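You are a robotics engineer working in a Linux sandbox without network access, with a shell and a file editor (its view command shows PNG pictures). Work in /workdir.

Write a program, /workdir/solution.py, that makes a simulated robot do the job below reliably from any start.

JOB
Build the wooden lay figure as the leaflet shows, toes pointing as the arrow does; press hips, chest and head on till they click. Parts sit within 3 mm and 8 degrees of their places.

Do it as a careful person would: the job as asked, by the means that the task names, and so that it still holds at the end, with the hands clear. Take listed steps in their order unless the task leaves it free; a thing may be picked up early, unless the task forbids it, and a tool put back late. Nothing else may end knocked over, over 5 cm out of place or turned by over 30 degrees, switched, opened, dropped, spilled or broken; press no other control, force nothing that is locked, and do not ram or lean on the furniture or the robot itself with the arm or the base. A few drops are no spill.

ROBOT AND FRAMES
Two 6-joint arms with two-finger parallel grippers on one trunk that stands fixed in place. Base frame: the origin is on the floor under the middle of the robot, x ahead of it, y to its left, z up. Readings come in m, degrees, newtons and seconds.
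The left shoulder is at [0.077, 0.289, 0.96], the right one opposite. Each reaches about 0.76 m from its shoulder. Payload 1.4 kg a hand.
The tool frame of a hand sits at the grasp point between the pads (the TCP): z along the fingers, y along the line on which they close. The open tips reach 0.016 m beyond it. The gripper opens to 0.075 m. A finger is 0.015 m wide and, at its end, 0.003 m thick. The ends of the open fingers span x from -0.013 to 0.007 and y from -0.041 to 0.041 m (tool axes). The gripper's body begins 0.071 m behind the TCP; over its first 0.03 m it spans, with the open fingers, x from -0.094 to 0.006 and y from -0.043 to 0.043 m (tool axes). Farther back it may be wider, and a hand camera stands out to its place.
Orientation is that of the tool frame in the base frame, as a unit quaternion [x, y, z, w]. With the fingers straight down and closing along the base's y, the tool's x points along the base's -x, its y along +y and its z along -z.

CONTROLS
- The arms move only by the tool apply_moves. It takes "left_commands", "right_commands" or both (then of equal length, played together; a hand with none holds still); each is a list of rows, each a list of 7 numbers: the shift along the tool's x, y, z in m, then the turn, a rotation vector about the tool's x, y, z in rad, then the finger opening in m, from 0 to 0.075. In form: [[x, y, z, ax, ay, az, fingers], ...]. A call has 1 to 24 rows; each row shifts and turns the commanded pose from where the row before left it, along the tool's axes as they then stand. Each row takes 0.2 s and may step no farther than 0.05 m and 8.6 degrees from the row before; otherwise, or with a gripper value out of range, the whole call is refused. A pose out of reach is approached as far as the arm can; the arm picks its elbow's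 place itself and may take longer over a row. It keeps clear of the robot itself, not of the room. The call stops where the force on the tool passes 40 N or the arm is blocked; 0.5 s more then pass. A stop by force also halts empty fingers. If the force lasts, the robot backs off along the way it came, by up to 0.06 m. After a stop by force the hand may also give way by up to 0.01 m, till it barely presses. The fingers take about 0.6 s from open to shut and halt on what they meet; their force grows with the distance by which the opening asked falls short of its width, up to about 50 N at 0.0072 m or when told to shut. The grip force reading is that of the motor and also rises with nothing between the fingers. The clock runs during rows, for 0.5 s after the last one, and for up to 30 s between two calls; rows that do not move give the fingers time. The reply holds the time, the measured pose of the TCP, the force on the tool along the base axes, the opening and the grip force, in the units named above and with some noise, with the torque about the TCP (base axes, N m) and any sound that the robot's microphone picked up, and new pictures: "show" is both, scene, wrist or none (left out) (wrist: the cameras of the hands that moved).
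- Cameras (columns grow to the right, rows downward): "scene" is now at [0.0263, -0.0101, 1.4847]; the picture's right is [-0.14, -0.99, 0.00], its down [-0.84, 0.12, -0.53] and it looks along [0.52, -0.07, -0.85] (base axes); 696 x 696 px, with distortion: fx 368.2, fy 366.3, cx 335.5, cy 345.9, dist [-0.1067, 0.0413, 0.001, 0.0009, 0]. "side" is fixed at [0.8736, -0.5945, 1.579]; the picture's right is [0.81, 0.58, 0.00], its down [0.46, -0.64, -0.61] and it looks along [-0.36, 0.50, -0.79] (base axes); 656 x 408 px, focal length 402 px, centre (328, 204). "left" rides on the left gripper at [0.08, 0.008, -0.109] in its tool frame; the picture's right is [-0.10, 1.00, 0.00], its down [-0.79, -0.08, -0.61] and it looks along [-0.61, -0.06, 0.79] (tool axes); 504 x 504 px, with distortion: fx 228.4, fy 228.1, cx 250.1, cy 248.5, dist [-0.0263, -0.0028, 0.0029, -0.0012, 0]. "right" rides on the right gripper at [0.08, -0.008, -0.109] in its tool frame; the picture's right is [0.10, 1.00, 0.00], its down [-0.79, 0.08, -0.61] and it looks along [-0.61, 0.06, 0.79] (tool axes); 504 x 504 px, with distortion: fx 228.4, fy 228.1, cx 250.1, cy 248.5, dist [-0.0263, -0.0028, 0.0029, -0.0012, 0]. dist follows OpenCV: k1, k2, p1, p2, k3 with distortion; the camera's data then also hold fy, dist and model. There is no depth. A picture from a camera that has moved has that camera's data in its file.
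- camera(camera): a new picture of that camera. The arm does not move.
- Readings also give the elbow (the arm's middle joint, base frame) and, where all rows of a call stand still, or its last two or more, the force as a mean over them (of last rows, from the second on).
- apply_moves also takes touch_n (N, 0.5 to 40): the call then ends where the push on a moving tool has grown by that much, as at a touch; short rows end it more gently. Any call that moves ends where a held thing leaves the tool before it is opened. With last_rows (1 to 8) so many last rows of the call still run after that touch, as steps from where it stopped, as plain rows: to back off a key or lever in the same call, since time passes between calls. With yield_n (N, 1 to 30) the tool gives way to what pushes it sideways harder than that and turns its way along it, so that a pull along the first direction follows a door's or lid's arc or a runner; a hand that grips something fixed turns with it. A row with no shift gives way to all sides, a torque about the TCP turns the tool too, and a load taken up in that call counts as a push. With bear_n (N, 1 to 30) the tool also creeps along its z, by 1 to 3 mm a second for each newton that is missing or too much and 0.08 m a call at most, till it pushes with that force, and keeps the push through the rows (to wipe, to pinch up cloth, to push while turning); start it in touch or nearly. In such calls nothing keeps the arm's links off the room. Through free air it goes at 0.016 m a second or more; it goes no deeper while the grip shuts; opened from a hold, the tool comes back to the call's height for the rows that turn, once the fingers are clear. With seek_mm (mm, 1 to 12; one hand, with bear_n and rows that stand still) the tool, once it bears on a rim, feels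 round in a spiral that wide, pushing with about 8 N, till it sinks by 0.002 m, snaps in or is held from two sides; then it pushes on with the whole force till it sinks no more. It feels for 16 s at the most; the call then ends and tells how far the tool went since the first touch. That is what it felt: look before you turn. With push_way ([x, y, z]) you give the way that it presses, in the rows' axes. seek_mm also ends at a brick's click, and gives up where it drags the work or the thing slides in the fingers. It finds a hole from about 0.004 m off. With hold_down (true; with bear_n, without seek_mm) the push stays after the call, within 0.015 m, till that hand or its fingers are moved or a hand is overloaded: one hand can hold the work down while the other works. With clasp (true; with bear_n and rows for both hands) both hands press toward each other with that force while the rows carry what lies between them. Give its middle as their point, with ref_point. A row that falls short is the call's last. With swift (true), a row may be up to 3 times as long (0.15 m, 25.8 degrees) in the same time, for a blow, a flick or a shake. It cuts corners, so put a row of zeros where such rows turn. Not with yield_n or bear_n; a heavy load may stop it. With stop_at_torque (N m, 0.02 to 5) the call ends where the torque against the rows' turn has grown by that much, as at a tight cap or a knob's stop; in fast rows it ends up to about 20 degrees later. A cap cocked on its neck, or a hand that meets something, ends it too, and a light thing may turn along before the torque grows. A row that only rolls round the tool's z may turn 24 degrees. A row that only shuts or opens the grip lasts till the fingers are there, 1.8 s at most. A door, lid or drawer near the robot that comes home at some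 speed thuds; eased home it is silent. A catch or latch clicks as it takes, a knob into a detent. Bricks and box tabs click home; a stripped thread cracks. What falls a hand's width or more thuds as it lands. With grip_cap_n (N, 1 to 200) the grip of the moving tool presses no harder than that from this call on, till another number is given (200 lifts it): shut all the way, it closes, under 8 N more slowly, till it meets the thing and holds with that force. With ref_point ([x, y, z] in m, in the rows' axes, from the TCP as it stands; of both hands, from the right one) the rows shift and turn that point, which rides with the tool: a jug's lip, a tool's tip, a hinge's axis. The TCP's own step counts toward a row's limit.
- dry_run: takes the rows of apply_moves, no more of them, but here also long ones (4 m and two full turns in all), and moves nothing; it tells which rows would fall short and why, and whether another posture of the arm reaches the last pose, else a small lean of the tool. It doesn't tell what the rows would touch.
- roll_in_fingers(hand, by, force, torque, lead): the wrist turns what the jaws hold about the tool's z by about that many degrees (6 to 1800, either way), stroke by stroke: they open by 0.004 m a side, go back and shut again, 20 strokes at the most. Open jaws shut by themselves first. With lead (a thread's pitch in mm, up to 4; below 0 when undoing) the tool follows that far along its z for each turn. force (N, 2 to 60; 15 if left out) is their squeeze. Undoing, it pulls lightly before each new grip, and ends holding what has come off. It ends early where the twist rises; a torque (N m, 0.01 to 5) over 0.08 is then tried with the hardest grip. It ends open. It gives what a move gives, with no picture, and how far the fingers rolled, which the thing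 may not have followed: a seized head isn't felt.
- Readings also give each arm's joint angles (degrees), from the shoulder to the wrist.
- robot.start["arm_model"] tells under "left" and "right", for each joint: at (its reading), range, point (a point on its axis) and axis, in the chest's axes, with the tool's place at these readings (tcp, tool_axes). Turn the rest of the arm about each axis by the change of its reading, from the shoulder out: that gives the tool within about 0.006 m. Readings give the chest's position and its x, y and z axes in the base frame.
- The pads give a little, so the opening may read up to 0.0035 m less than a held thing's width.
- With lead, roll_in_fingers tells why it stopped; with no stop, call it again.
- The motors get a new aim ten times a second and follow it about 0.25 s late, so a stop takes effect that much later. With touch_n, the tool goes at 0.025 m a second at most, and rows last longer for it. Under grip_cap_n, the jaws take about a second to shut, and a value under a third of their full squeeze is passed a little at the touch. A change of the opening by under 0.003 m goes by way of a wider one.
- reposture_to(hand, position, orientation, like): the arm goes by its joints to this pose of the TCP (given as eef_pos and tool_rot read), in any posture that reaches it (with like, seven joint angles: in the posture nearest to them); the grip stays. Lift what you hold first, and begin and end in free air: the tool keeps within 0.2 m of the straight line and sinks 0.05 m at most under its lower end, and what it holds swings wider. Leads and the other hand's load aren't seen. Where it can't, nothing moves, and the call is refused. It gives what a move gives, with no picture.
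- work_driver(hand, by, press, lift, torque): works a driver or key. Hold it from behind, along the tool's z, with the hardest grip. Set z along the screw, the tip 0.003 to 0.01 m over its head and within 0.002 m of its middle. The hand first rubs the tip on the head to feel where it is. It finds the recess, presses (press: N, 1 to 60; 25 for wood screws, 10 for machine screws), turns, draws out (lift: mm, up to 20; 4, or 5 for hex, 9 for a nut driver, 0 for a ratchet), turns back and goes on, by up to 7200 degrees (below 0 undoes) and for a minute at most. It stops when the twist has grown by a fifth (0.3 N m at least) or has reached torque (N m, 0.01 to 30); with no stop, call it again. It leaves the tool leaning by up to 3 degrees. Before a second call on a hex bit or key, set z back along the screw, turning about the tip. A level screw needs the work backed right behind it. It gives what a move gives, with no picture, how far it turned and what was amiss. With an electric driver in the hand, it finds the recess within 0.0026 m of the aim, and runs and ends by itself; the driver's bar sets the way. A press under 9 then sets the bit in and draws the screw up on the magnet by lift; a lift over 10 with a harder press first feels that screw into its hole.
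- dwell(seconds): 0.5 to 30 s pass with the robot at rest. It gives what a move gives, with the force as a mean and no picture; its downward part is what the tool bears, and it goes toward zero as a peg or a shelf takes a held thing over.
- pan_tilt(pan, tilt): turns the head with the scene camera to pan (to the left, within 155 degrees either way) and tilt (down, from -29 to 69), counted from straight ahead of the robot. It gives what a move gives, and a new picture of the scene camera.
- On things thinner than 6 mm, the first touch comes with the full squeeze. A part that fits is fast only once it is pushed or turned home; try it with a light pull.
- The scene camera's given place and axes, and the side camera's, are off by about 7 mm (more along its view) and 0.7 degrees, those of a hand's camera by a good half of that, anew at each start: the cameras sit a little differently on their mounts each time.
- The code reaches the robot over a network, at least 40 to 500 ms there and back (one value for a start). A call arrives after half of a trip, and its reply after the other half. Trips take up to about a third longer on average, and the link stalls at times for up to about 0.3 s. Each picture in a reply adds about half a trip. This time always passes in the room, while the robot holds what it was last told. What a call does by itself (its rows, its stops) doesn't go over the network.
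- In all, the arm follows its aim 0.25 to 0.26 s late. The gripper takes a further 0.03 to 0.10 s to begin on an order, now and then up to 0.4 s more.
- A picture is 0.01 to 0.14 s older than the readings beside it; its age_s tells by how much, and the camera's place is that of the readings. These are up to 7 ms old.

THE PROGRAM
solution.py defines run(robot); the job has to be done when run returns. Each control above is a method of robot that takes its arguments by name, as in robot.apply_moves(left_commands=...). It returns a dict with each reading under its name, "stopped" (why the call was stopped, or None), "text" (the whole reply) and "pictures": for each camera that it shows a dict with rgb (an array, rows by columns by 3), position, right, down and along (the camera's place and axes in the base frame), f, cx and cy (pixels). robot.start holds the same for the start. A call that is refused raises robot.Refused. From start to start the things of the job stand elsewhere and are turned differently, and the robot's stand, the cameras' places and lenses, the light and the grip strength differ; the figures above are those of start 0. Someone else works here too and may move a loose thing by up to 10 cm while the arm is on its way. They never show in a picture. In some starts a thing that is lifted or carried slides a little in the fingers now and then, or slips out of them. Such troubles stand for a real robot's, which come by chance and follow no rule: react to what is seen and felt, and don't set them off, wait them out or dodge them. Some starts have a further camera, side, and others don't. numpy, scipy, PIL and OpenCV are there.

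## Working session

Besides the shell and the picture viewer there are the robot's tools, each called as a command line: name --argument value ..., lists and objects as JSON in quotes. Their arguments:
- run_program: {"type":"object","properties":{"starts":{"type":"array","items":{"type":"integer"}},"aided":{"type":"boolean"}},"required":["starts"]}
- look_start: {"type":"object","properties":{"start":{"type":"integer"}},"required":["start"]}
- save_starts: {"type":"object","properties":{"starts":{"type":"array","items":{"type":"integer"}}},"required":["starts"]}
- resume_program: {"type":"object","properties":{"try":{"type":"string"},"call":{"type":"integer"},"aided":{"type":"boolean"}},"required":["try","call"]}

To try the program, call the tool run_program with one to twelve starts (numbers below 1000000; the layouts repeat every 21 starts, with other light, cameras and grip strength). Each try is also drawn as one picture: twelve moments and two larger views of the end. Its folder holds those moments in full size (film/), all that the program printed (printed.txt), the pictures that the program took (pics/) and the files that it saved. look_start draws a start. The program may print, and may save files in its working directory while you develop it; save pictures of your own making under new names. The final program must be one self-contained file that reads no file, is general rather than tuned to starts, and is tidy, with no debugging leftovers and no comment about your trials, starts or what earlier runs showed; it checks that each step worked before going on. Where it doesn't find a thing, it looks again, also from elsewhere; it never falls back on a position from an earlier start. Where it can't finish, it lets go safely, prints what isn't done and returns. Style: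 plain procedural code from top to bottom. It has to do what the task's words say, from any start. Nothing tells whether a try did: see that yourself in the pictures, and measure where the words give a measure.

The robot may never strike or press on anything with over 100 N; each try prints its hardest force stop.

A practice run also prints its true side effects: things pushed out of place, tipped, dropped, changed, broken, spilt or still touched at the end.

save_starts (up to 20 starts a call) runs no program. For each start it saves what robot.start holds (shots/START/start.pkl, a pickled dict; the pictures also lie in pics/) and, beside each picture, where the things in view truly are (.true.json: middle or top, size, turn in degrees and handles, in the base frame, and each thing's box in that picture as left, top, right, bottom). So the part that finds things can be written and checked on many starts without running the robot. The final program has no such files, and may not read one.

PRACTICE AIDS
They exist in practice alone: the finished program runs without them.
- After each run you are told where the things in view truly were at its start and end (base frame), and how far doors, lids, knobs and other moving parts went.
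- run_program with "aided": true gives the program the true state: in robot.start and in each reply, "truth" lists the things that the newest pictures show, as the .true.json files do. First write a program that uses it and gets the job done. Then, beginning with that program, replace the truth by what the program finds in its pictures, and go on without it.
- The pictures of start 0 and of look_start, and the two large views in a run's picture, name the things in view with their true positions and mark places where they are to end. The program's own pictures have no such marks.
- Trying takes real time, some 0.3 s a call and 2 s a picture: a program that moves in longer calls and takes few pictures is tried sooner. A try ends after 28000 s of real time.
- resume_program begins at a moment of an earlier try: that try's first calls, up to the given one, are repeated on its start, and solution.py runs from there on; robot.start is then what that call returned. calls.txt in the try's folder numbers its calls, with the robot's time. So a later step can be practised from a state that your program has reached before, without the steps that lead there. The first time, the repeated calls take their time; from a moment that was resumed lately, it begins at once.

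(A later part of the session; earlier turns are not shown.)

```bash
cd /workdir; cat src/40_filter.py src/50_measure.py src/55_mat.py
```

```text
# ---------------------------------------------------------------------------------------------------- the estimate
# The state holds each arm's joint offsets, joint plays and tool error, each camera's mount, and a small step
# for each thing, counted in the axes of what carries it: the room, a hand or another thing.

OFFSETS, PLAYS, TOOLS = {'left': 0, 'right': 24}, {'left': 6, 'right': 30}, {'left': 12, 'right': 36}
MOUNTS = {'left': 18, 'right': 42, 'scene': 48}
PLAY = np.array([.15, .15, .15, .25, .25, .25]) * DEG


def six(at):
    return slice(at, at + 6)


def spread(mm, degrees):
    return np.r_[np.ones(3) * mm * MM, np.ones(3) * degrees * DEG]


ARM_DOUBT = np.r_[np.array([1.2, 1.2, 1.2, 2.5, 2.5, 3]) * DEG, PLAY, spread(3, .3), spread(3.5, .5)]
ROBOT_DOUBT = np.r_[ARM_DOUBT, ARM_DOUBT, spread(7, .7)]


def start_estimate():
    world.x, world.P = np.zeros(len(ROBOT_DOUBT)), np.diag(ROBOT_DOUBT ** 2)
    world.things, world.mat = [new_thing(kind) for kind in KIT], new_thing('mat')


def new_thing(kind):
    world.x, world.P = np.pad(world.x, (0, 6)), np.pad(world.P, (0, 6))
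    return Record(kind=kind, shape=SHAPES.get(kind), at=len(world.x) - 6, parent=None, T=np.eye(4), state='lost',
                  failed_grips=[])


def true_joints(hand, joints=None):
    return (joints or world.joints)[hand] + world.x[six(OFFSETS[hand])] + world.x[six(PLAYS[hand])]


def tool_error(hand):
    return nudged(np.eye(4), world.x[six(TOOLS[hand])])


def true_frames(hand, q):
    F = frames(hand, q)
    F[..., -1, :, :] = F[..., -1, :, :] @ tool_error(hand)
    return F


def solve(hand, T):
    """True joint angles that bring the true tool to these poses."""
    return joints_for(hand, T @ inverse(tool_error(hand)))


def pose(body, joints=None):
    """Pose of the room (None), a hand (its name), a thing or a seat."""
    if body is None:
        return np.eye(4)
    if isinstance(body, str):
        return true_frames(body, true_joints(body, joints))[-1]
    return pose(body.parent, joints) @ nudged(body.T, world.x[six(body.at)])


def carried(J, at, axes, origin):
    """Adds to a Jacobian the six states that shift and turn a body along given axes."""
    J[:, six(at)] = np.block([[axes, np.cross(origin, axes.T).T], [np.zeros((3, 3)), axes]])
    return J


def jacobian(body, joints):
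    """How the body's twist depends on the state."""
    if body is None or isinstance(body, str):
        J = np.zeros((6, len(world.x)))
        if body:
            F = frames(body, true_joints(body, joints))
            J[:, six(OFFSETS[body])] = J[:, six(PLAYS[body])] = joint_twists(F)
            carried(J, TOOLS[body], F[-1, :3, :3], F[-1, :3, 3])
        return J
    return carried(jacobian(body.parent, joints), body.at, pose(body.parent, joints)[:3, :3], pose(body, joints)[:3, 3])


def anchor(thing, state, parent, T, sigma, pivot=None):
    """Starts a thing's estimate afresh at the pose T."""
    thing.state, thing.parent, thing.T = state, parent, inverse(pose(parent)) @ T
    s = six(thing.at)
    world.x[s] = world.P[s] = world.P[:, s] = 0
    loosen(thing, sigma, pivot)


def loosen(thing, sigma, pivot=None):
    """The thing may have shifted, and turned about a pivot, in the frame of what carries it."""
    A = np.eye(6)
    if pivot is not None:
        A[:3, 3:] = np.cross(pivot - thing.T[:3, 3], np.eye(3)).T
    world.P[six(thing.at), six(thing.at)] += A * sigma ** 2 @ A.T


def age_play(hand, travel):
    """What is known of an arm's play fades as its joints travel."""
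    keep = np.exp(-norm(travel) / (25 * DEG)) * (.7 + .3 * np.exp(-abs(travel) / DEG))
    s = six(PLAYS[hand])
    world.x[s] *= keep
    world.P[s] *= keep[:, None]
    world.P[:, s] *= keep
    world.P[s, s] += np.diag((1 - keep ** 2) * PLAY ** 2)


def present():
    return [t for t in world.things if t.state != 'lost']


def held(hand):
    return next((t for t in world.things if t.state == 'held' and t.parent == hand), None)


def present_spheres(ignore=()):
    return np.vstack([NOTHING] + [moved(pose(t), t.shape.spheres) for t in present() if not any(t is i for i in ignore)])


def place_camera(view):
    """Sets the view's camera pose, its Jacobian and the pieces that may hide things, from the state."""
    hand = view.camera if view.camera in HANDS else None
    carrier = pose(hand, view.joints)
    view.T = carrier @ nudged(world.mount[hand] if hand else view.given, world.x[six(MOUNTS[view.camera])])
    view.J = carried(jacobian(hand, view.joints), MOUNTS[view.camera], carrier[:3, :3], view.T[:3, 3])
    view.screens = [(pose(world.mat), LEAFLET)] if world.mat.state != 'lost' else []
    for h in HANDS:
        F = true_frames(h, true_joints(h, view.joints))
        view.screens += [(F[-1], piece) for piece in hand_pieces(h, view.opening[h], h != hand)]
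        view.screens += [(F[i], piece) for i, piece in ARM_PIECES if h != hand]


def fuse(views, sense, rounds):
    """Iterated Kalman update. sense(view, round) yields, piece by piece, what carries the piece, its points,
    the picture directions in which they were measured, the offsets found, their weights and the piece's common error."""
    start, identity = world.x.copy(), np.eye(len(world.x))
    for k in range(rounds):
        H, g = np.zeros_like(world.P), np.zeros_like(world.x)
        for view in views:
            place_camera(view)
            for relative, points, normals, offsets, weights, common in sense(view, k):
                A = np.c_[pixel_rates(view, points, normals), offsets]
                B = np.c_[normals, np.ones(len(points))] * common
                AB = (A.T * weights) @ B
                M = (A.T * weights) @ A - AB @ np.linalg.solve((B.T * weights) @ B + np.eye(3), AB.T)
                H += relative.T @ M[:6, :6] @ relative
                g += relative.T @ M[:6, 6]
        gain = np.linalg.solve(identity + world.P @ H, world.P)
        world.x = start + gain @ (g + H @ (world.x - start))
    world.P = (gain + gain.T) / 2
    for view in views:
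        place_camera(view)


# ---------------------------------------------------------------------------------------------------- pictures

LEAFLET = slab((0, 72, 260, -20, 412), (285, 170, 182, -20, 412))
FINGERTIP = np.array([(5.6, 0, 16), (5.6, 3, 16), (-5.3, 0, 16), (6, 0, 4), (6, 4.9, 4), (-9.3, 0, 12), (-16.5, 0, 4)]) * MM
FINGER_SIDE = np.r_[FINGER[0][0], FINGER[1][0]]
EDGE_COLOURS = np.array([[1, 1, 0], [0, -2, .3], [-1, 1, 0]])
EDGE_SHRINK = .4


def camera_pose(picture):
    T = shift(picture['position'])
    T[:3, :3] = Rotation.from_matrix(np.array([picture['right'], picture['down'], picture['along']]).T).as_matrix()
    return T


def new_view(camera, picture):
    view = Record(camera=camera, rgb=np.ascontiguousarray(picture['rgb'], np.uint8), given=camera_pose(picture),
                  focal=np.array([picture['f'], picture.get('fy', picture['f'])]),
                  centre=np.array([picture['cx'], picture['cy']]), warp=np.array(picture.get('dist', np.zeros(5)), float),
                  joints=dict(world.joints), opening=dict(world.opening))
    place_camera(view)
    return view


def project(view, points):
    local = (points - view.T[:3, 3]) @ view.T[:3, :3]
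    x, y = (local[:, :2] / np.maximum(local[:, 2:], 1e-3)).T
    k1, k2, p1, p2 = view.warp[:4]
    r2 = np.minimum(x * x + y * y, 3)
    g = 1 + k1 * r2 + k2 * r2 * r2
    bent = np.stack([x * g + 2 * p1 * x * y + p2 * (r2 + 2 * x * x), y * g + p1 * (r2 + 2 * y * y) + 2 * p2 * x * y], 1)
    return bent * view.focal + view.centre, local[:, 2]


def to_level(view, pixels, z):
    """Where the rays of these pixels meet a level plane, at 2 m at the farthest."""
    K = np.array([[view.focal[0], 0, view.centre[0]], [0, view.focal[1], view.centre[1]], [0, 0, 1]])
    flat = cv2.undistortPoints(np.array(pixels, float).reshape(-1, 1, 2), K, view.warp)[:, 0]
    rays = unit(np.c_[flat, np.ones(len(flat))]) @ view.T[:3, :3].T
    drop = view.T[Z, 3] - z
    return view.T[:3, 3] + rays * (drop / np.maximum(-rays[:, Z], drop / 2))[:, None]


def pixel_rates(view, points, normals):
    """Pixels that each point travels along its normal for a twist of its body against the camera."""
    local = (points - view.T[:3, 3]) @ view.T[:3, :3]
    n = normals * view.focal / local[:, 2:]
    rate = np.c_[n, -(n * local[:, :2]).sum(1) / local[:, 2]] @ view.T[:3, :3].T
    return np.c_[rate, np.cross(points, rate)]


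def sample(image, pixels):
    flat = pixels.reshape(-1, 2).astype(np.float32)
    rows = np.pad(flat, ((0, 1024 - len(flat) % 1024), (0, 0))).reshape(-1, 1024, 2)
    values = cv2.remap(image, rows, None, cv2.INTER_LINEAR, borderMode=cv2.BORDER_REPLICATE)
    return values.reshape(-1, *image.shape[2:])[:len(flat)].reshape(pixels.shape[:-1] + image.shape[2:]).astype(np.float32)


def in_picture(view, pixels, border=4):
    return ((pixels > border) & (pixels < np.array(view.rgb.shape[1::-1]) - 1 - border)).all(-1)


def screened(eye, points, screens, margin):
    """Which points lie behind one of the convex pieces, seen from the eye."""
    out = np.zeros(len(points), bool)
    rays = (points - eye).T.astype(np.float32)
    for T, (_, planes) in screens:
        normals = planes[:, :3] @ T[:3, :3].T
        start = (normals @ (eye - T[:3, 3]) + planes[:, 3] - margin).astype(np.float32)
        rate = normals.astype(np.float32) @ rays
        facing = start > 0
        if facing.any():
            enter = (start[facing, None] / np.maximum(-rate[facing], 1e-9)).max(0)
            out |= (enter < 1) & (start[~facing, None] + np.minimum(enter, 1) * rate[~facing] <= 0).all(0)
    return out


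def visible(view, points, margin=1.5 * MM):
    pixels, depth = project(view, points)
    ok = in_picture(view, pixels) & (depth > .02)
    ok[ok] = ~screened(view.T[:3, 3], points[ok], view.screens, margin)
    return ok


def mat_colours(view):
    points = apply(pose(world.mat), grid(np.arange(-.24, .05, .008), np.arange(-.38, .38, .008), [0]))
    return sample(view.rgb, project(view, points[visible(view, points, .01)])[0]) + 3


def balance(views):
    """Takes each camera's colour cast from the grey mat."""
    for camera in {v.camera for v in views}:
        colours = np.vstack([mat_colours(v) for v in views if v.camera == camera])
        if len(colours) > 100:
            world.tint[camera] = np.median(colours[:, 1:2] / colours, axis=0)


def tones(view, blur=.7):
    """Logarithms of the red, green and blue of a picture, without its colour cast."""
    return np.log(cv2.GaussianBlur((view.rgb + np.float32(3)) * world.tint[view.camera].astype(np.float32), (0, 0), blur))


def classify(view):
    """Gives the view maps of how much each pixel looks like each of the materials."""
    r, g, b = cv2.split(tones(view))
    wood = np.clip((r - b - .14) / .22, 0, 1) * np.clip((r - g) / .06, 0, 1)
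    dark = np.clip((r - 2 * g + b + .1) / .11, 0, 1)
    grey = np.median(np.r_[np.log(mat_colours(view)[:, 1]), g[::50, ::50].ravel()])
    black = np.clip((np.float32(grey) - g - .15) / .35, 0, 1)
    maps = [wood * (1 - dark / 2), wood * (1 + dark) / 2, 1 - wood, black, np.clip((r - g + .14) / .09, 0, 1)]
    view.material = (255 * np.array(maps + [np.maximum(wood * dark, black)])).astype(np.uint8)
    return view


def outline(view, points):
    """Evenly spaced points on the outline of a convex piece, or None if it is not in the picture."""
    pixels, depth = project(view, points)
    if depth.min() < .015 or not in_picture(view, pixels).any():
        return None
    a = cv2.convexHull(pixels.astype(np.float32), returnPoints=False)[:, 0]
    b = np.roll(a, -1)
    sides = pixels[b] - pixels[a]
    lengths = norm(sides) + 1e-9
    normals = sides[:, ::-1] * [1, -1] / lengths[:, None]
    ends = np.cumsum(lengths)
    count = int(np.clip(ends[-1] / 2.5, 10, 70))
    along = (np.arange(count) + .5) * ends[-1] / count
    k = np.searchsorted(ends, along)
    part = (ends[k] - along) / lengths[k]
    part = (part / depth[a[k]] / (part / depth[a[k]] + (1 - part) / depth[b[k]]))[:, None]
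    rim = points[a[k]] * part + points[b[k]] * (1 - part)
    return Record(points=rim, pixels=project(view, rim)[0], normals=normals[k], hull=pixels[a],
                  lines=np.c_[normals, -(normals * pixels[a]).sum(1)])


def beyond(piece, pixels):
    """How many pixels outside an outline these pixels lie."""
    return (pixels @ piece.lines[:, :2].T + piece.lines[:, 2]).max(1)


def find_edges(view, pixels, normals, reach, material):
    """Offsets along the normals at which the material ends, and which of them are plain to see."""
    t = np.arange(-2 * int(reach + 3.5), 2 * int(reach + 3.5) + 1) / 2
    spots = pixels[:, None] + normals[:, None] * t[:, None]
    colour = sample(view.rgb, spots) * world.tint[view.camera] @ EDGE_COLOURS
    made = sample(view.material[material], spots) / 255
    inside, outside = (made[:, :-12] + made[:, 2:-10]) / 2, (made[:, 10:-2] + made[:, 12:]) / 2
    contrast = (colour[:, 1:-11] + colour[:, 3:-9] - colour[:, 9:-3] - colour[:, 11:-1]) / 2
    slope = np.maximum(((colour[:, 5:-7] - colour[:, 7:-5]) * contrast).sum(2), 0)
    score = slope ** .35 * inside * np.maximum(inside - outside + .08, 0) * (1 - .4 * (t[6:-6] / (reach + 1)) ** 2)
    row, k = np.arange(len(pixels)), score.argmax(1)
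    near = k[:, None] + np.arange(2, 11)
    step = colour[row[:, None], near - 1] - colour[row[:, None], near + 1]
    weight = np.maximum((step * contrast[row, k][:, None]).sum(2), 0) ** 2
    stark = norm(contrast[row, k]) > .4 * np.maximum(norm(colour[row, k + 2]), norm(colour[row, k + 10]))
    plain = (inside[row, k] > .5) & ((inside[row, k] - outside[row, k] > .2) | stark) & (norm(contrast[row, k]) > 8)
    return (weight * t[near]).sum(1) / (weight.sum(1) + 1e-6) + EDGE_SHRINK, plain


def find_rod(view, pixels, normals, half_width, reach):
    """Offsets of the straight ridge that a rod makes near these pixels."""
    wing = int(round(2 * half_width + 3))
    n = int(2 * reach)
    t = np.arange(-n - wing, n + wing + 1) / 2
    spots = pixels[:, None, None] + normals[:, None, None] * t[:, None, None] \
        + (normals[:, ::-1] * [1, -1])[:, None, None] * np.arange(-3, 4, 1.5)[:, None]
    across = np.lib.stride_tricks.sliding_window_view(sample(view.rgb, spots).mean(2), 2 * wing + 1, axis=1)
    left, right = across[..., :1], across[..., -1:]
    core = max(wing - 4, 1)
    score = norm(np.moveaxis(across[..., wing - core:wing + core + 1] - (left + right) / 2, 2, 3)).mean(2) \
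        - .6 * norm((left - right)[..., 0])
    row = np.arange(len(pixels))
    ends = grid(np.arange(2 * n + 1), np.arange(2 * n + 1))
    lines = np.round(np.linspace(ends[:, 0], ends[:, 1], len(pixels), axis=1)).astype(int)
    k = lines[(np.clip(score, 0, 40)[row, lines].mean(1) * (1 - .3 * (norm(ends - n) / (n + 1)) ** 2)).argmax()]
    ground = left + (right - left) * np.linspace(0, 1, 2 * wing + 1)
    weight = norm(np.swapaxes((across - ground)[row, k], 1, 2))
    weight = np.minimum(weight, .7 * weight.max(1, keepdims=True)) ** 2
    return (k - n) / 2 + weight @ np.arange(-wing, wing + 1) / 2 / (weight.sum(1) + 1e-6), score[row, k] > 9


def features(view):
    """The outlines and rods that the view should show, each with the points that nothing hides."""
    found = []
    for thing in present():
        T = pose(thing, view.joints)
        for material, points in thing.shape.pieces:
            piece = outline(view, apply(T, points))
            if piece:
                piece.thing, piece.solid = thing, material != BARE
                piece.material = SOMBRE if material == DARK and thing.state == 'held' and thing.kind != 'stand' else material
                piece.ceiling = T[Z, 3] + thing.shape.height - MM if thing.kind == 'stand' else np.inf
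                found.append(piece)
        for a, b, radius in thing.shape.rods:
            ends, depth = project(view, apply(T, np.array([a, b])))
            count = int(min(norm(ends[1] - ends[0]) / 8, 20))
            if count > 1 and depth.min() > .02:
                points = apply(T, np.linspace(a, b, 2 * count + 1)[1::2])
                pixels = project(view, points)[0]
                found.append(Record(thing=thing, material=None, solid=False, points=points, pixels=pixels,
                                    normals=unit(np.gradient(pixels, axis=0))[:, ::-1] * [1, -1],
                                    half_width=radius * view.focal[0] / depth.mean()))
    if not found:
        return []
    points, pixels = np.vstack([f.points for f in found]), np.vstack([f.pixels for f in found])
    owner = np.repeat(np.arange(len(found)), [len(f.points) for f in found])
    clear, faint = visible(view, points), np.zeros(len(points), bool)
    for i, piece in enumerate(found):
        if piece.solid:
            near = clear & (owner != i) & ((pixels > piece.hull.min(0) - 3) & (pixels < piece.hull.max(0) + 3)).all(1)
            near[near] = beyond(piece, pixels[near]) < 2.5
            clear[near], faint[near] = points[near, Z] > piece.ceiling, True
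        elif piece.material is None:
            near = clear & (owner != i) & np.array([f.material is None for f in found])[owner]
            across = ((pixels[near, None] - piece.pixels) * piece.normals).sum(2)
            clear[near] = ~((abs(across) < 2 * piece.half_width + 3) & (norm(pixels[near, None] - piece.pixels) < 12)).any(1)
    for i, f in enumerate(found):
        f.points, f.pixels, f.normals, f.faint = (a[clear[owner == i]] for a in (f.points, f.pixels, f.normals, faint[owner == i]))
    return [f for f in found if len(f.points) > 2]


def fingertips(view):
    """The outlines of the camera's own fingertips if they are empty, and of the other hand's if they hold something."""
    found = []
    for hand in [h for h in HANDS if view.camera in HANDS and (h == view.camera) != bool(held(h))]:
        thing, tool = held(hand), pose(hand, view.joints)
        corners, root = (FINGER_SIDE, -.02) if thing else (FINGERTIP, .005)
        tips = [outline(view, apply(tool, (corners + [0, view.opening[hand] / 2, 0]) * [1, s, 1])) for s in (-1, 1)]
        load = thing and outline(view, apply(pose(thing, view.joints), thing.shape.points))
        for tip, twin in zip(tips, tips[::-1]) if all(tips) else ():
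            keep = (apply(inverse(tool), tip.points)[:, Z] > root) & (beyond(twin, tip.pixels) > 0)
            keep &= (beyond(load, tip.pixels) > 2.5) & visible(view, tip.points, -.003) if load else True
            found.append(Record(thing=hand, material=BLACK, points=tip.points[keep], pixels=tip.pixels[keep],
                                normals=tip.normals[keep]))
    return [f for f in found if len(f.points) > 2]


def mat_edges(view):
    """The back and side edges of the mat as the view should show them."""
    found = []
    for axis, s in (X, 1), (Y, 1), (Y, -1):
        T = pose(world.mat) @ turn(Z, heading(s * np.eye(2)[axis])) @ shift(MAT_SIZE[axis] / 2, 0, 0)
        side_shows = apply(inverse(T), view.T[:3, 3])[X] > 0
        points = apply(T, grid([0], np.linspace(-.48, .48, 40) * MAT_SIZE[1 - axis], [side_shows * (TABLE_TOP - MAT_TOP)]))
        points = points[visible(view, points, .01)]
        if len(points) > 4:
            pixels = project(view, points)[0]
            normals = unit(project(view, points + T[:3, Y] * MM)[0] - pixels)[:, ::-1] * [1, -1]
            normals *= np.sign(((project(view, points + T[:3, X] * MM)[0] - pixels) * normals).sum(1, keepdims=True))
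            found.append(Record(thing=world.mat, material=GREY, points=points, pixels=pixels, normals=normals))
    return found


def fit_outlines(views, sources=(features, fingertips), rounds=5):
    """Updates the estimate from the views, and notes in each how much of every thing it showed and how well it fitted."""
    def sense(view, k):
        view.shown, view.fitted = np.zeros((2, len(world.x)))
        for f in [f for source in sources for f in source(view)]:
            relative = jacobian(f.thing, view.joints) - view.J
            rates = pixel_rates(view, f.points, f.normals) @ relative
            doubt = np.sqrt(((rates @ world.P) * rates).sum(1).mean())
            reach = max(2., min(2.5 * doubt, max(14, .4 * np.ptp(f.pixels, axis=0).max())) * .6 ** k)
            if f.material is None:
                if reach > 4:
                    continue
                offsets, plain = find_rod(view, f.pixels, f.normals, f.half_width, reach)
            else:
                offsets, plain = find_edges(view, f.pixels, f.normals, reach, f.material)
            if f.material in (LIGHT, DARK, SOMBRE):
                view.shown[f.thing.at] += (plain | ~f.faint).sum()
                view.fitted[f.thing.at] += (plain & (abs(offsets) < 1.2)).sum()
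            if plain.sum() > max(2, .25 * len(plain)):
                weights = plain / (1 + (3 * offsets / reach) ** 2) / (.2 * reach) ** 2 / np.sqrt(max(1, plain.sum() / 6))
                yield relative, f.points, f.normals, offsets, weights, np.array([.2, .2, .3 * (f.material is not None)])
    fuse(views, sense, rounds)


def support(thing, views):
    """How many outline points of the thing the views showed, and the share of them that fitted."""
    shown = sum(v.shown[thing.at] for v in views)
    return shown, sum(v.fitted[thing.at] for v in views) / max(shown, 1)


# ---------------------------------------------------------------------------------------------------- the mat

def top_view(views, images, frame, xs, ys):
    """The mean of the images, laid out on a level grid; NaN where no view shows it."""
    points = apply(frame, grid(xs, ys, [0]))
    total, count = np.zeros((2, len(points)))
    for view, image in zip(views, images):
        shown = visible(view, points, .006)
        total += shown * sample(image, project(view, points)[0])
        count += shown
    return (total / np.where(count, count, np.nan)).reshape(len(xs), len(ys))


def find_mat(views, guess, yaws, span, cell):
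    """Finds the grey mat by its edges against the greener table. Returns its pose and how plain the edges were."""
    greens = [np.subtract(*cv2.split(tones(v))[1::-1]) for v in views]
    (a, b), n, best = np.round(MAT_SIZE / 2 / cell).astype(int), int(span / cell), (-np.inf, guess)
    xs, ys = np.arange(-a - n - 2, a + n + 3) * cell, np.arange(-b - n - 2, b + n + 3) * cell
    for yaw in yaws:
        frame = guess @ turn(Z, yaw)
        green = top_view(views, greens, frame, xs, ys)
        along_x, along_y = (np.nan_to_num(np.clip(np.roll(green, -1, k) + np.roll(green, -2, k) - np.roll(green, 1, k)
                                                  - np.roll(green, 2, k), -.25, .25)) for k in (X, Y))
        ends, sides = cv2.blur(along_x, (2 * b + 1, 1)), cv2.blur(along_y, (1, 2 * a + 1))
        score = np.roll(sides, -b, Y) - np.roll(sides, b, Y) + np.roll(ends, -a, X)
        score = score[a + 2:-a - 2, b + 2:-b - 2]
        i, j = np.unravel_index(score.argmax(), score.shape)
        best = max(best, (score.max(), frame @ shift((i - n) * cell, (j - n) * cell, 0)), key=lambda b: b[0])
    return best[::-1]


def on_mat(points, margin=0.):
    return (abs(apply(inverse(pose(world.mat)), points)[..., :2]) < MAT_SIZE / 2 + margin).all(-1)


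def level(points):
    return np.where(on_mat(points), MAT_TOP, TABLE_TOP)
```

```bash
cd /workdir; cat src/57_recognise.py src/60_space.py src/65_motion.py
```

```text
# ---------------------------------------------------------------------------------------------------- finding parts

SCAN_LINES, AROUND = (np.arange(10) + .5) / 10, turn(Z, (np.arange(20) + .5) * np.pi / 10)[:, :2, X]
NEARBY = grid(np.arange(-3, 4), np.arange(-3, 4), [0])
CROSS = cv2.getStructuringElement(cv2.MORPH_CROSS, (3, 3))
SIGNS = {LIGHT: np.array([1, 0]), DARK: np.array([0, 1]), BARE: np.array([0, -1])}


def laid_down(shape, T):
    """These orientations, with the shape resting on z = 0 and its middle over the origin."""
    offset = -apply(T, shape.middle)
    offset[..., Z] = -apply(T, shape.points)[..., Z].min(-1, initial=0)
    return shift(offset) @ T


def resting_poses(shape):
    yaws = turn(Z, np.arange(24) * 15 * DEG)
    upright = yaws[:24 // shape.ways if shape.ways else 1]
    return laid_down(shape, np.concatenate([upright] + [yaws @ turn(axis, angle * DEG) for axis, angle in shape.leans]))


def evidence(view):
    """For each pixel, from -1 to 1, how much it speaks for light and for dark wood that no known thing explains."""
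    signs = cv2.dilate(np.dstack(view.material[:2]), CROSS) / np.float32(127.5) - 1
    size = int(view.focal[0] * .06 / max(view.T[Z, 3] - MAT_TOP, .15))
    floor = cv2.morphologyEx(np.uint8((view.material[BARE] < 150) | (view.material[BLACK] > 200)),
                             cv2.MORPH_OPEN, np.ones((size, size)))
    floor = cv2.dilate(floor, np.ones((7, 7)))
    rows, columns = np.nonzero(floor)
    if len(rows):
        floor[rows, columns] = ~on_mat(to_level(view, np.c_[columns, rows], MAT_TOP), .003)
    for thing in present():
        for _, points in thing.shape.pieces:
            piece = outline(view, apply(pose(thing, view.joints), points))
            if piece:
                hull = np.int32(np.round(piece.hull))
                cv2.polylines(cv2.fillConvexPoly(floor, hull, 1), [hull], True, 1, 3)
    signs[floor > 0] = np.minimum(signs[floor > 0], 0)
    return signs


def carve(views, signs):
    """Places on the table where all views that can tell show wood."""
    xs, ys = np.arange(-.3, .33, .002), np.arange(-.49, .55, .002)
    points = apply(pose(world.mat), grid(xs, ys, [.003]))
    wood, bare = np.zeros((2, len(points)), np.float32)
    for view, sign in zip(views, signs):
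        value = sample(cv2.GaussianBlur(sign.max(2), (0, 0), 1), project(view, points)[0])
        shown = cv2.resize(np.uint8(visible(view, points.reshape(len(xs), len(ys), 3)[::4, ::4].reshape(-1, 3), .006))
                           .reshape(-(-len(xs) // 4), -1), (len(ys), len(xs)), interpolation=cv2.INTER_NEAREST).ravel()
        wood += shown * (value > .15)
        bare += shown * (value < -.4)
    solid = (wood >= min(2, len(views))) & (wood > 3 * bare)
    _, _, stats, centres = cv2.connectedComponentsWithStats(np.uint8(solid).reshape(len(xs), len(ys)))
    return [apply(pose(world.mat), np.array([xs[0] + i * .002, ys[0] + j * .002, 0]))
            for (j, i), area in zip(centres[1:], stats[1:, cv2.CC_STAT_AREA]) if area >= 6]


def cover(view, sums, shape, poses, offsets):
    """The evidence inside the shape's outline for each pose and offset, and the outline's area, in square metres."""
    centre = poses[:, :3, 3].mean(0)
    pixels, depth = project(view, centre + np.r_[np.zeros((1, 3)), offsets])
    main, total, areas = SIGNS[shape.pieces[0][0]], 0, []
    for points, sign in [(shape.points, main)] + [(p, .7 * (SIGNS[m] - main)) for m, p in shape.pieces[1:]]:
        flat = project(view, apply(poses, points[::2 * (len(points) // 200) + 1]).reshape(-1, 3))[0].reshape(len(poses), -1, 2)
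        height = np.ptp(flat[..., 1], axis=1)[:, None]
        rows = flat[..., 1].min(1)[:, None] + height * SCAN_LINES
        limits = ((flat @ AROUND.T).max(1)[:, None] - rows[..., None] * AROUND[:, 1]) / AROUND[:, 0]
        left, right = limits[..., AROUND[:, 0] < 0].max(2), limits[..., AROUND[:, 0] > 0].min(2)
        before, through = (sample(sums, np.float32(np.stack([x - .5, rows], -1))[:, None] + np.float32(pixels[1:] - pixels[0])[:, None])
                           for x in (left, right))
        total = total + (through - before).mean(2) @ sign * height
        areas.append((right - left).mean(1) * height[:, 0])
    scale = (depth[0] / view.focal[0]) ** 2
    return total * scale, areas[0] * scale


def best_rest(sights, place, shape):
    """The resting pose near a place that explains most wood, the area that it explains and that area's share."""
    poses = shift(place) @ resting_poses(shape)
    rough = sum(cover(*sight, shape, poses, NEARBY * 4 * MM)[0] for sight in sights[:3])
    keep = np.argsort(-rough.max(1) - (poses[:, Z, Z] > .99) * .1 * rough.max())[:14]
    poses = shift(NEARBY[rough[keep].argmax(1)] * 4 * MM) @ poses[keep]
    fine, areas = zip(*[cover(*sight, shape, poses, NEARBY * 1.3 * MM) for sight in sights])
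    slack = maximum_filter(np.reshape(fine, (len(sights), -1, 7, 7)), (1, 1, 3, 3)).reshape(np.shape(fine))
    score = (.85 * slack + .15 * np.array(fine)).mean(0)
    k, n = np.unravel_index(score.argmax(), score.shape)
    return shift(NEARBY[n] * 1.3 * MM) @ poses[k], score.max(), score.max() / np.mean(areas, 0)[k]


def sights_of(place, views, sums):
    """The sharpest views that show a place, each with its sums of evidence along the rows."""
    probes = place + grid([-.008, .008], [-.008, .008], [.005, .035])
    sights = [(v, s) for v, s in zip(views, sums) if visible(v, probes).all()]
    sights.sort(key=lambda sight: norm(sight[0].T[:3, 3] - place) / sight[0].focal[0])
    return sights[:5]


def set_loose(thing, T, mm, degrees):
    """Anchors a thing as resting on the table, its place known to so many millimetres and degrees."""
    lying = T[Z, Z] < .99
    sigma = spread([mm, mm, .3 + lying], [.2 + 5 * lying, .2 + 5 * lying, degrees * (lying or thing.shape.ways > 0)])
    anchor(thing, 'loose', None, T, sigma, apply(T, thing.shape.middle))


def recognise(views, things):
    """Finds lost things in the views, the ones that explain most wood first."""
    signs = [evidence(v) for v in views]
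    sums = [np.cumsum(s, axis=1) for s in signs]
    options = []
    for place in carve(views, signs):
        place[Z] = level(place)
        sights = sights_of(place, views, sums)
        options += [(*best_rest(sights, place, SHAPES[kind]), kind, place) for kind in {t.kind for t in things} if sights]
    taken = []
    for T, _, share, kind, place in sorted(options, key=lambda option: -option[1] * max(option[2], 0) ** .5):
        thing = next((t for t in things if t.kind == kind and t.state == 'lost'), None)
        if thing and share > .3 and all(norm(place - other) > 0 for other in taken) \
                and sphere_gap(moved(T, thing.shape.spheres), present_spheres()) > -.005:
            set_loose(thing, T, 2.5, 7)
            taken.append(place)
    return len(taken)


# ---------------------------------------------------------------------------------------------------- free space

PEGS = np.array([(x, y, 3, 3) for x, y in [(-95, 340), (-175, 340), (-95, 210), (-175, 210), (-167, -332)]
                 + [(-67, -140 - 50 * i) for i in range(6)]]) * MM
LEAFLET_RIM = np.vstack([chain(LEAFLET[0][a], LEAFLET[0][b], .006, .012) for a, b in ((0, 4), (4, 5), (5, 1))])
TRUNK = [slab((740, -200, 165, -415, 415), (905, -200, 165, -415, 415)), slab((900, -60, 60, -60, 60), (1550, -60, 60, -60, 60))]
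ARM_GAP, TRAVEL_GAP, LEAST_GAP = .025, .02, .003
HOME = {h: joints_for(h, shift(SHOULDER[h]) @ turn(Z, SIDE[h] * 35 * DEG) @ shift(.25, 0, .14) @ aimed(0, 45 * DEG)) for h in HANDS}


def room_spheres(ignore=()):
    return np.vstack([present_spheres(ignore), moved(pose(world.mat), np.r_[PEGS, LEAFLET_RIM])])


def arm_at(hand, q, opening):
    """An arm at one or more postures, as spheres that include the gap that the other arm has to keep."""
    return arm_spheres(hand, true_frames(hand, q), opening).reshape(-1, 4) + [0, 0, 0, ARM_GAP]


def strain(hand, q):
    """A cost that grows near the joints' limits and is infinite beyond them."""
    q = q - world.x[six(OFFSETS[hand])]
    spare = np.nan_to_num(np.minimum(q - LOWEST, HIGHEST - q), nan=-1)
    cost = np.exp(-spare / (np.array([8, 8, 14, 6, 10, 10]) * DEG)).sum(-1) * 2 + .25 * (q[..., 4] ** 2 + .3 * q[..., 5] ** 2)
    return np.where((spare > 0).all(-1), cost, np.inf)


def outside(piece, points):
    planes = piece[1].astype(np.float32)
    return (planes[:, :3] @ points.reshape(-1, 3).T.astype(np.float32) + planes[:, 3:]).max(0).reshape(points.shape[:-1])


def table_gap(points):
    """How far points lie from the leaflet, and above the table and any lost thing that may stand on it."""
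    unseen = max([0] + [t.shape.spheres[:, Z].max() for t in world.things if t.state == 'lost'])
    return np.minimum(points[..., Z] - level(points) - unseen, outside(LEAFLET, apply(inverse(pose(world.mat)), points)))


def clearance(hand, q, opening, spheres, load=NOTHING):
    """For each posture, the smallest gap of the arm and its load to the room and to the spheres."""
    if len(q) > 300:
        return np.concatenate([clearance(hand, some, opening, spheres, load) for some in np.array_split(q, 2)])
    F = true_frames(hand, q)
    cargo = moved(F[:, -1], load)
    coarse = np.concatenate([arm_spheres(hand, F, opening)[:, :-8], cargo], 1)
    gap = (norm(coarse[..., :3] - SHOULDER[hand]) - coarse[..., 3]).min(1) - .08
    for piece in TRUNK:
        gap = np.minimum(gap, (outside(piece, coarse[..., :3]) - coarse[..., 3]).min(1))
    gap = np.minimum(gap, (table_gap(cargo[..., :3]) - cargo[..., 3]).min(1, initial=.05))
    for link, pieces in [(6, hand_pieces(hand, opening))] + [(i, [piece]) for i, piece in ARM_PIECES]:
        corners = np.vstack([c for c, _ in pieces])
        allowance = np.where((link == 6) & (corners[:, Z] > 0), 2 * MM, -4 * MM) + (link == 1)
        gap = np.minimum(gap, (table_gap(apply(F[:, link], corners)) + allowance).min(1))
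        corners = np.r_[corners, load[:, :3]] if link == 6 else corners
        middle, half = (corners.max(0) + corners.min(0)) / 2, np.ptp(corners, axis=0) / 2
        centres = apply(F[:, link], middle)
        squares = np.square(centres).sum(1)[:, None] - 2 * centres @ spheres[:, :3].T + np.square(spheres[:, :3]).sum(1)
        n, m = np.nonzero(squares < np.square(norm(half) + spheres[:, 3] + .03))
        local = np.einsum('ni,nij->nj', spheres[m, :3] - F[n, link, :3, 3], F[n, link, :3, :3])
        near = (abs(local - middle) - half).max(1, initial=-1) < spheres[m, 3] + .04
        n, local, radii = n[near], local[near], spheres[m[near], 3]
        gaps = [(planes[:, :3] @ local.T + planes[:, 3:]).max(0) for _, planes in pieces]
        gaps += [norm(local - s[:3]) - s[3] for s in load if link == 6]
        np.minimum.at(gap, n, np.min(gaps, axis=0) - radii)
    return gap


def pose_costs(hand, tools, opening, spheres):
    """The cost of tool poses by strain and tightness; infinite where they are out of reach or touch something."""
    q = solve(hand, tools)
    cost = strain(hand, q)
    ok = np.isfinite(cost)
    if ok.any():
        gap = clearance(hand, q[ok], opening, spheres)
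        cost[ok] += np.where(gap > LEAST_GAP, 2 * np.exp((LEAST_GAP - gap) / .005), np.inf)
    return cost


def sweep_length(a, b):
    """Roughly how far the farthest part of an arm travels between postures."""
    return norm((a - b) * [.55, .55, .45, .25, .19, .13])


def by_ways(hand, ends, count):
    """Postures that a way between two others may pass through: some regular ones and so many at random."""
    tools = true_frames(hand, ends)[:, -1]
    inward = unit((SHOULDER[hand] - tools[:, :3, 3]) * [1, 1, 0])
    poses = [shift(UP * up + inward * back) @ tools @ shift(0, 0, -out)
             for up, back, out in grid([0, .05, .12, .2], [0, .1], [0, .06])[1:]]
    poses += [shift(SHOULDER[hand]) @ turn(Z, swing * DEG) @ shift(r, 0, z) @ aimed(0, 45 * DEG)[None]
              for swing, r, z in grid(np.arange(-60, 61, 20), [.26, .38], [-.03, .08, .2])]
    steps = (world.random.normal(size=(count, 6)) + np.r_[UP, 0, 0, 0]) * spread(90, 20) * np.linspace(.2, 1, count)[:, None]
    poses += [[nudged(tool, step) for tool in tools] for step in steps]
    vias = np.vstack([solve(hand, np.vstack(poses)), HOME[hand]])
    return vias[np.isfinite(strain(hand, vias))]


def route(hand, goal, opening):
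    """Postures by which the arm reaches the goal, as clear of everything as may be."""
    thing, other = held(hand), OTHER[hand]
    load = moved(inverse(pose(hand)) @ pose(thing), thing.shape.spheres) if thing else NOTHING
    spheres = np.vstack([room_spheres([thing]), arm_at(other, true_joints(other), world.opening[other])])
    ends = np.array([true_joints(hand), goal])
    end_gaps = clearance(hand, ends, opening, spheres, load)
    for gap, growth, count in (TRAVEL_GAP, .2, 0), (.015, .1, 25), (.01, .03, 60), (.006, 0, 90):
        vias = by_ways(hand, ends, count)
        nodes = np.r_[ends, vias[clearance(hand, vias, opening, spheres, load) > gap / 2]]
        off_mat = ~on_mat(true_frames(hand, nodes)[:, -1, :3, 3]) * (.3 if thing else 0)
        lengths = sweep_length(nodes[:, None], nodes) + .05 + off_mat + off_mat[:, None]
        checked = set()
        for _ in range(250):
            total, before = dijkstra(lengths, indices=0, return_predecessors=True)
            if not np.isfinite(total[1]):
                break
            path = [1]
            while path[0]:
                path.insert(0, before[path[0]])
            for a, b in [edge for edge in zip(path, path[1:]) if edge not in checked]:
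                q = np.linspace(nodes[a], nodes[b], int(sweep_length(nodes[a], nodes[b]) / .012) + 2)
                wanted = np.minimum((end_gaps + growth * sweep_length(q[:, None], ends)).min(1) - 2 * MM, gap)
                if (clearance(hand, q, opening, spheres, load) < wanted).any():
                    lengths[a, b] = lengths[b, a] = np.inf
                    break
                checked.add((a, b))
            else:
                return nodes[path[1:]]
    raise NoWay(f'the {hand} arm has no free way')


# ---------------------------------------------------------------------------------------------------- moving

USUAL_SAG = np.array([0, .2, .1, 0, 0, 0]) * DEG
MOST_LAG = 9.7 * DEG


def read_pose(reply, hand):
    T = shift(reply[hand + '_eef_pos'])
    T[:3, :3] = Rotation.from_quat(reply[hand + '_tool_rot']).as_matrix()
    return T


def note(reply):
    """Takes a reply's readings into the estimate."""
    for hand in HANDS:
        q = joints_for(hand, read_pose(reply, hand))
        if not np.isfinite(q).all():
            a, s = np.array(reply[hand + '_joint angles']), -SIDE[hand]
            q = np.array([s * a[0], a[1], a[3], a[4], s * (a[5] - 90), s * a[6]]) * DEG
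        travelled = q - world.joints.get(hand, q)
        age_play(hand, travelled)
        world.sag[hand] = USUAL_SAG + (world.sag[hand] - USUAL_SAG) * np.exp(-norm(travelled) / (40 * DEG))
        world.joints[hand], world.opening[hand] = q, reply[hand + '_opening']
    world.sounds += re.findall('snap|click|pop', str(reply.get('heard')))
    world.reply = reply
    return reply


def take_command(hand):
    """Makes the pose at which the tool stands its commanded pose."""
    reply = world.reply
    world.aim[hand], world.sent[hand] = world.joints[hand], read_pose(reply, hand)
    try:
        note(world.robot.reposture_to(hand=hand, position=reply[hand + '_eef_pos'], orientation=reply[hand + '_tool_rot'],
                                      like=reply[hand + '_joint angles']))
    except world.robot.Refused:
        pass


def command(hand, q, push=None):
    """What to ask of the soft joints for the true posture q, with the tool pushing with the given force."""
    F = frames(hand, q)
    twists = joint_twists(F)
    push = world.push[hand] if push is None else push
    give = (push @ twists[:3] + np.cross(F[-1, :3, 3], push) @ twists[3:]) / STIFFNESS
    give /= max(1, abs(give).max() / MOST_LAG)
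    return q - world.x[six(OFFSETS[hand])] - world.x[six(PLAYS[hand])] - world.sag[hand] + give


def rows_to(hand, tools):
    """Rows that lead the commanded pose through these poses; the robot counts in steps of 0.1 mm."""
    rows = []
    for tool in tools:
        step = np.round(difference(inverse(world.sent[hand]) @ tool, np.eye(4)), 4)
        world.sent[hand] = world.sent[hand] @ nudged(np.eye(4), step)
        rows.append([*step.tolist(), world.grip[hand]])
    return rows


def send(rows, **options):
    """Plays rows for one or both hands. After a stop, their commands start anew from where they stand."""
    reply = note(world.robot.apply_moves(**{hand + '_commands': rows[hand] for hand in rows}, **options))
    if reply['stopped']:
        for hand in rows:
            world.aim[hand], world.sent[hand] = world.joints[hand], read_pose(reply, hand)
        raise Setback(reply['stopped'])
    return reply


def play(hand, commands, opening=None, **options):
    """Leads the arm's command through these joint angles, each taking one row or as many as it needs."""
    if not np.isfinite(commands).all():
        raise NoWay(f'the {hand} arm cannot reach')
    world.grip[hand] = world.grip[hand] if opening is None else float(np.clip(opening, 0, WIDEST))
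    path = [world.aim[hand]]
    for q in commands:
        tools = frames(hand, np.linspace(path[-1], q, 9))[:, -1]
        steps = np.array([difference(a, b) for a, b in zip(tools[1:], tools)])
        count = int(8 * max(norm(steps[:, :3]).max() / .045, norm(steps[:, 3:]).max() / (8 * DEG))) + 1
        path += list(np.linspace(path[-1], q, count + 1)[1:])
    tools = frames(hand, np.array(path[1:]))[:, -1]
    for i in range(0, len(tools), 24):
        send({hand: rows_to(hand, tools[i:i + 24])}, **options)
    world.aim[hand] = path[-1]


def set_fingers(hand, opening, **options):
    play(hand, [world.aim[hand]], opening, **options)


def travel(hand, goal, opening=None):
    """Takes the arm to a posture by a free way."""
    if opening and clearance(hand, true_joints(hand)[None], opening, room_spheres())[0] < 2 * LEAST_GAP:
        opening = None
    way = route(hand, goal, opening or world.opening[hand])
    play(hand, [world.aim[hand]] + [command(hand, q) for q in np.repeat(way, 2, axis=0)[:-1]], opening)
    if norm(difference(pose(hand), true_frames(hand, goal)[-1]) / spread(25, 10)) > 1:
        world.aim[hand] = world.joints[hand]
        raise Setback(f'the {hand} arm did not arrive')


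def glide(hand, tool, learn=0., push=None, pace=1.):
    """Moves the tool straight to a pose, so smoothly that the joints trail their commands evenly.
    The share learn of what they trail by is asked for on top from then on. Returns how far off the tool ends."""
    goal = solve(hand, tool)
    if not np.isfinite(goal).all():
        raise NoWay(f'the {hand} arm cannot reach')
    start, end = frames(hand, np.array([world.aim[hand], command(hand, goal, push)]))[:, -1]
    change = difference(end, start)
    t = np.linspace(0, 1, int(2 * np.sqrt(max(norm(change[:3]), .1 * norm(change[3:])) / MM) / pace) + 4)[1:]
    play(hand, joints_for(hand, np.array([nudged(start, change * s) for s in t * t * (3 - 2 * t)])))
    world.sag[hand] = np.clip(world.sag[hand] + learn * (true_joints(hand) - goal), -3 * DEG, 3 * DEG)
    return (inverse(tool) @ pose(hand))[:3, 3]


def relax(hand):
    """Takes away whatever the tool pushes with."""
    world.push[hand] = np.zeros(3)
    glide(hand, pose(hand), pace=1.5)


def back(tool, distance):
    """A tool pose drawn back along its fingers."""
    return tool @ shift(0, 0, -distance)


def go_home(*hands):
    """Takes the arms out of the way; the other arm goes first if it bars the way."""
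    for hand in hands:
        if sweep_length(true_joints(hand), HOME[hand]) > .04:
            try:
                travel(hand, HOME[hand], None if held(hand) else WIDEST)
            except NoWay:
                for mover in OTHER[hand], hand:
                    travel(mover, HOME[mover], None if held(mover) else WIDEST)


def look(*cameras):
    """New views from the scene camera or from the given hands, with the arms at rest."""
    rows = {h: [[0.] * 6 + [world.grip[h]]] for h in HANDS if h in cameras or 'scene' in cameras}
    reply = send(rows, show='scene' if 'scene' in cameras else 'wrist')
    return [classify(new_view(camera, reply['pictures'][camera])) for camera in cameras]


def behind(eye, points, spheres):
    """Whether any of the spheres stands between the eye and one of the points."""
    rays, offsets = unit(points - eye), spheres[:, :3] - eye
    along = np.clip(rays @ offsets.T, 0, norm(points - eye)[:, None] - .01)
    return (norm(offsets - along[..., None] * rays[:, None]) < spheres[:, 3]).any()


def viewpoint(hand, probes, preference, spheres, screens=(), hiders=NOTHING):
    """The posture that shows the probes to the hand's camera; preference(directions, distances) is a further cost."""
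    target, screens = probes.mean(0), [(pose(world.mat), LEAFLET), *screens]
    swing, tilt, below, distance = grid(np.arange(-90, 91, 15) * DEG, np.arange(-15, 76, 10) * DEG,
                                        np.array([8, 20, 30]) * DEG, [.14, .18, .22, .28, .35, .45]).T
    tools = aimed(heading(target - SHOULDER[hand]) + swing, tilt)
    directions = (tools @ turn(Y, -below))[:, :3, Z]
    eyes = target - directions * distance[:, None]
    q = solve(hand, shift(eyes) @ tools @ shift(-LENS[hand]))
    cost = strain(hand, q) + preference(directions, distance) + (30 * DEG - below)
    order = np.argsort(cost)[:np.isfinite(cost).sum()]
    for some in np.array_split(order, len(order) // 60 + 1):
        for i in some[clearance(hand, q[some], WIDEST, spheres) > TRAVEL_GAP] if len(some) else ():
            if not screened(eyes[i], probes, screens, .004).any() and not behind(eyes[i], probes, hiders):
                return q[i]
    raise Setback(f'the {hand} hand has no place to look from')
```

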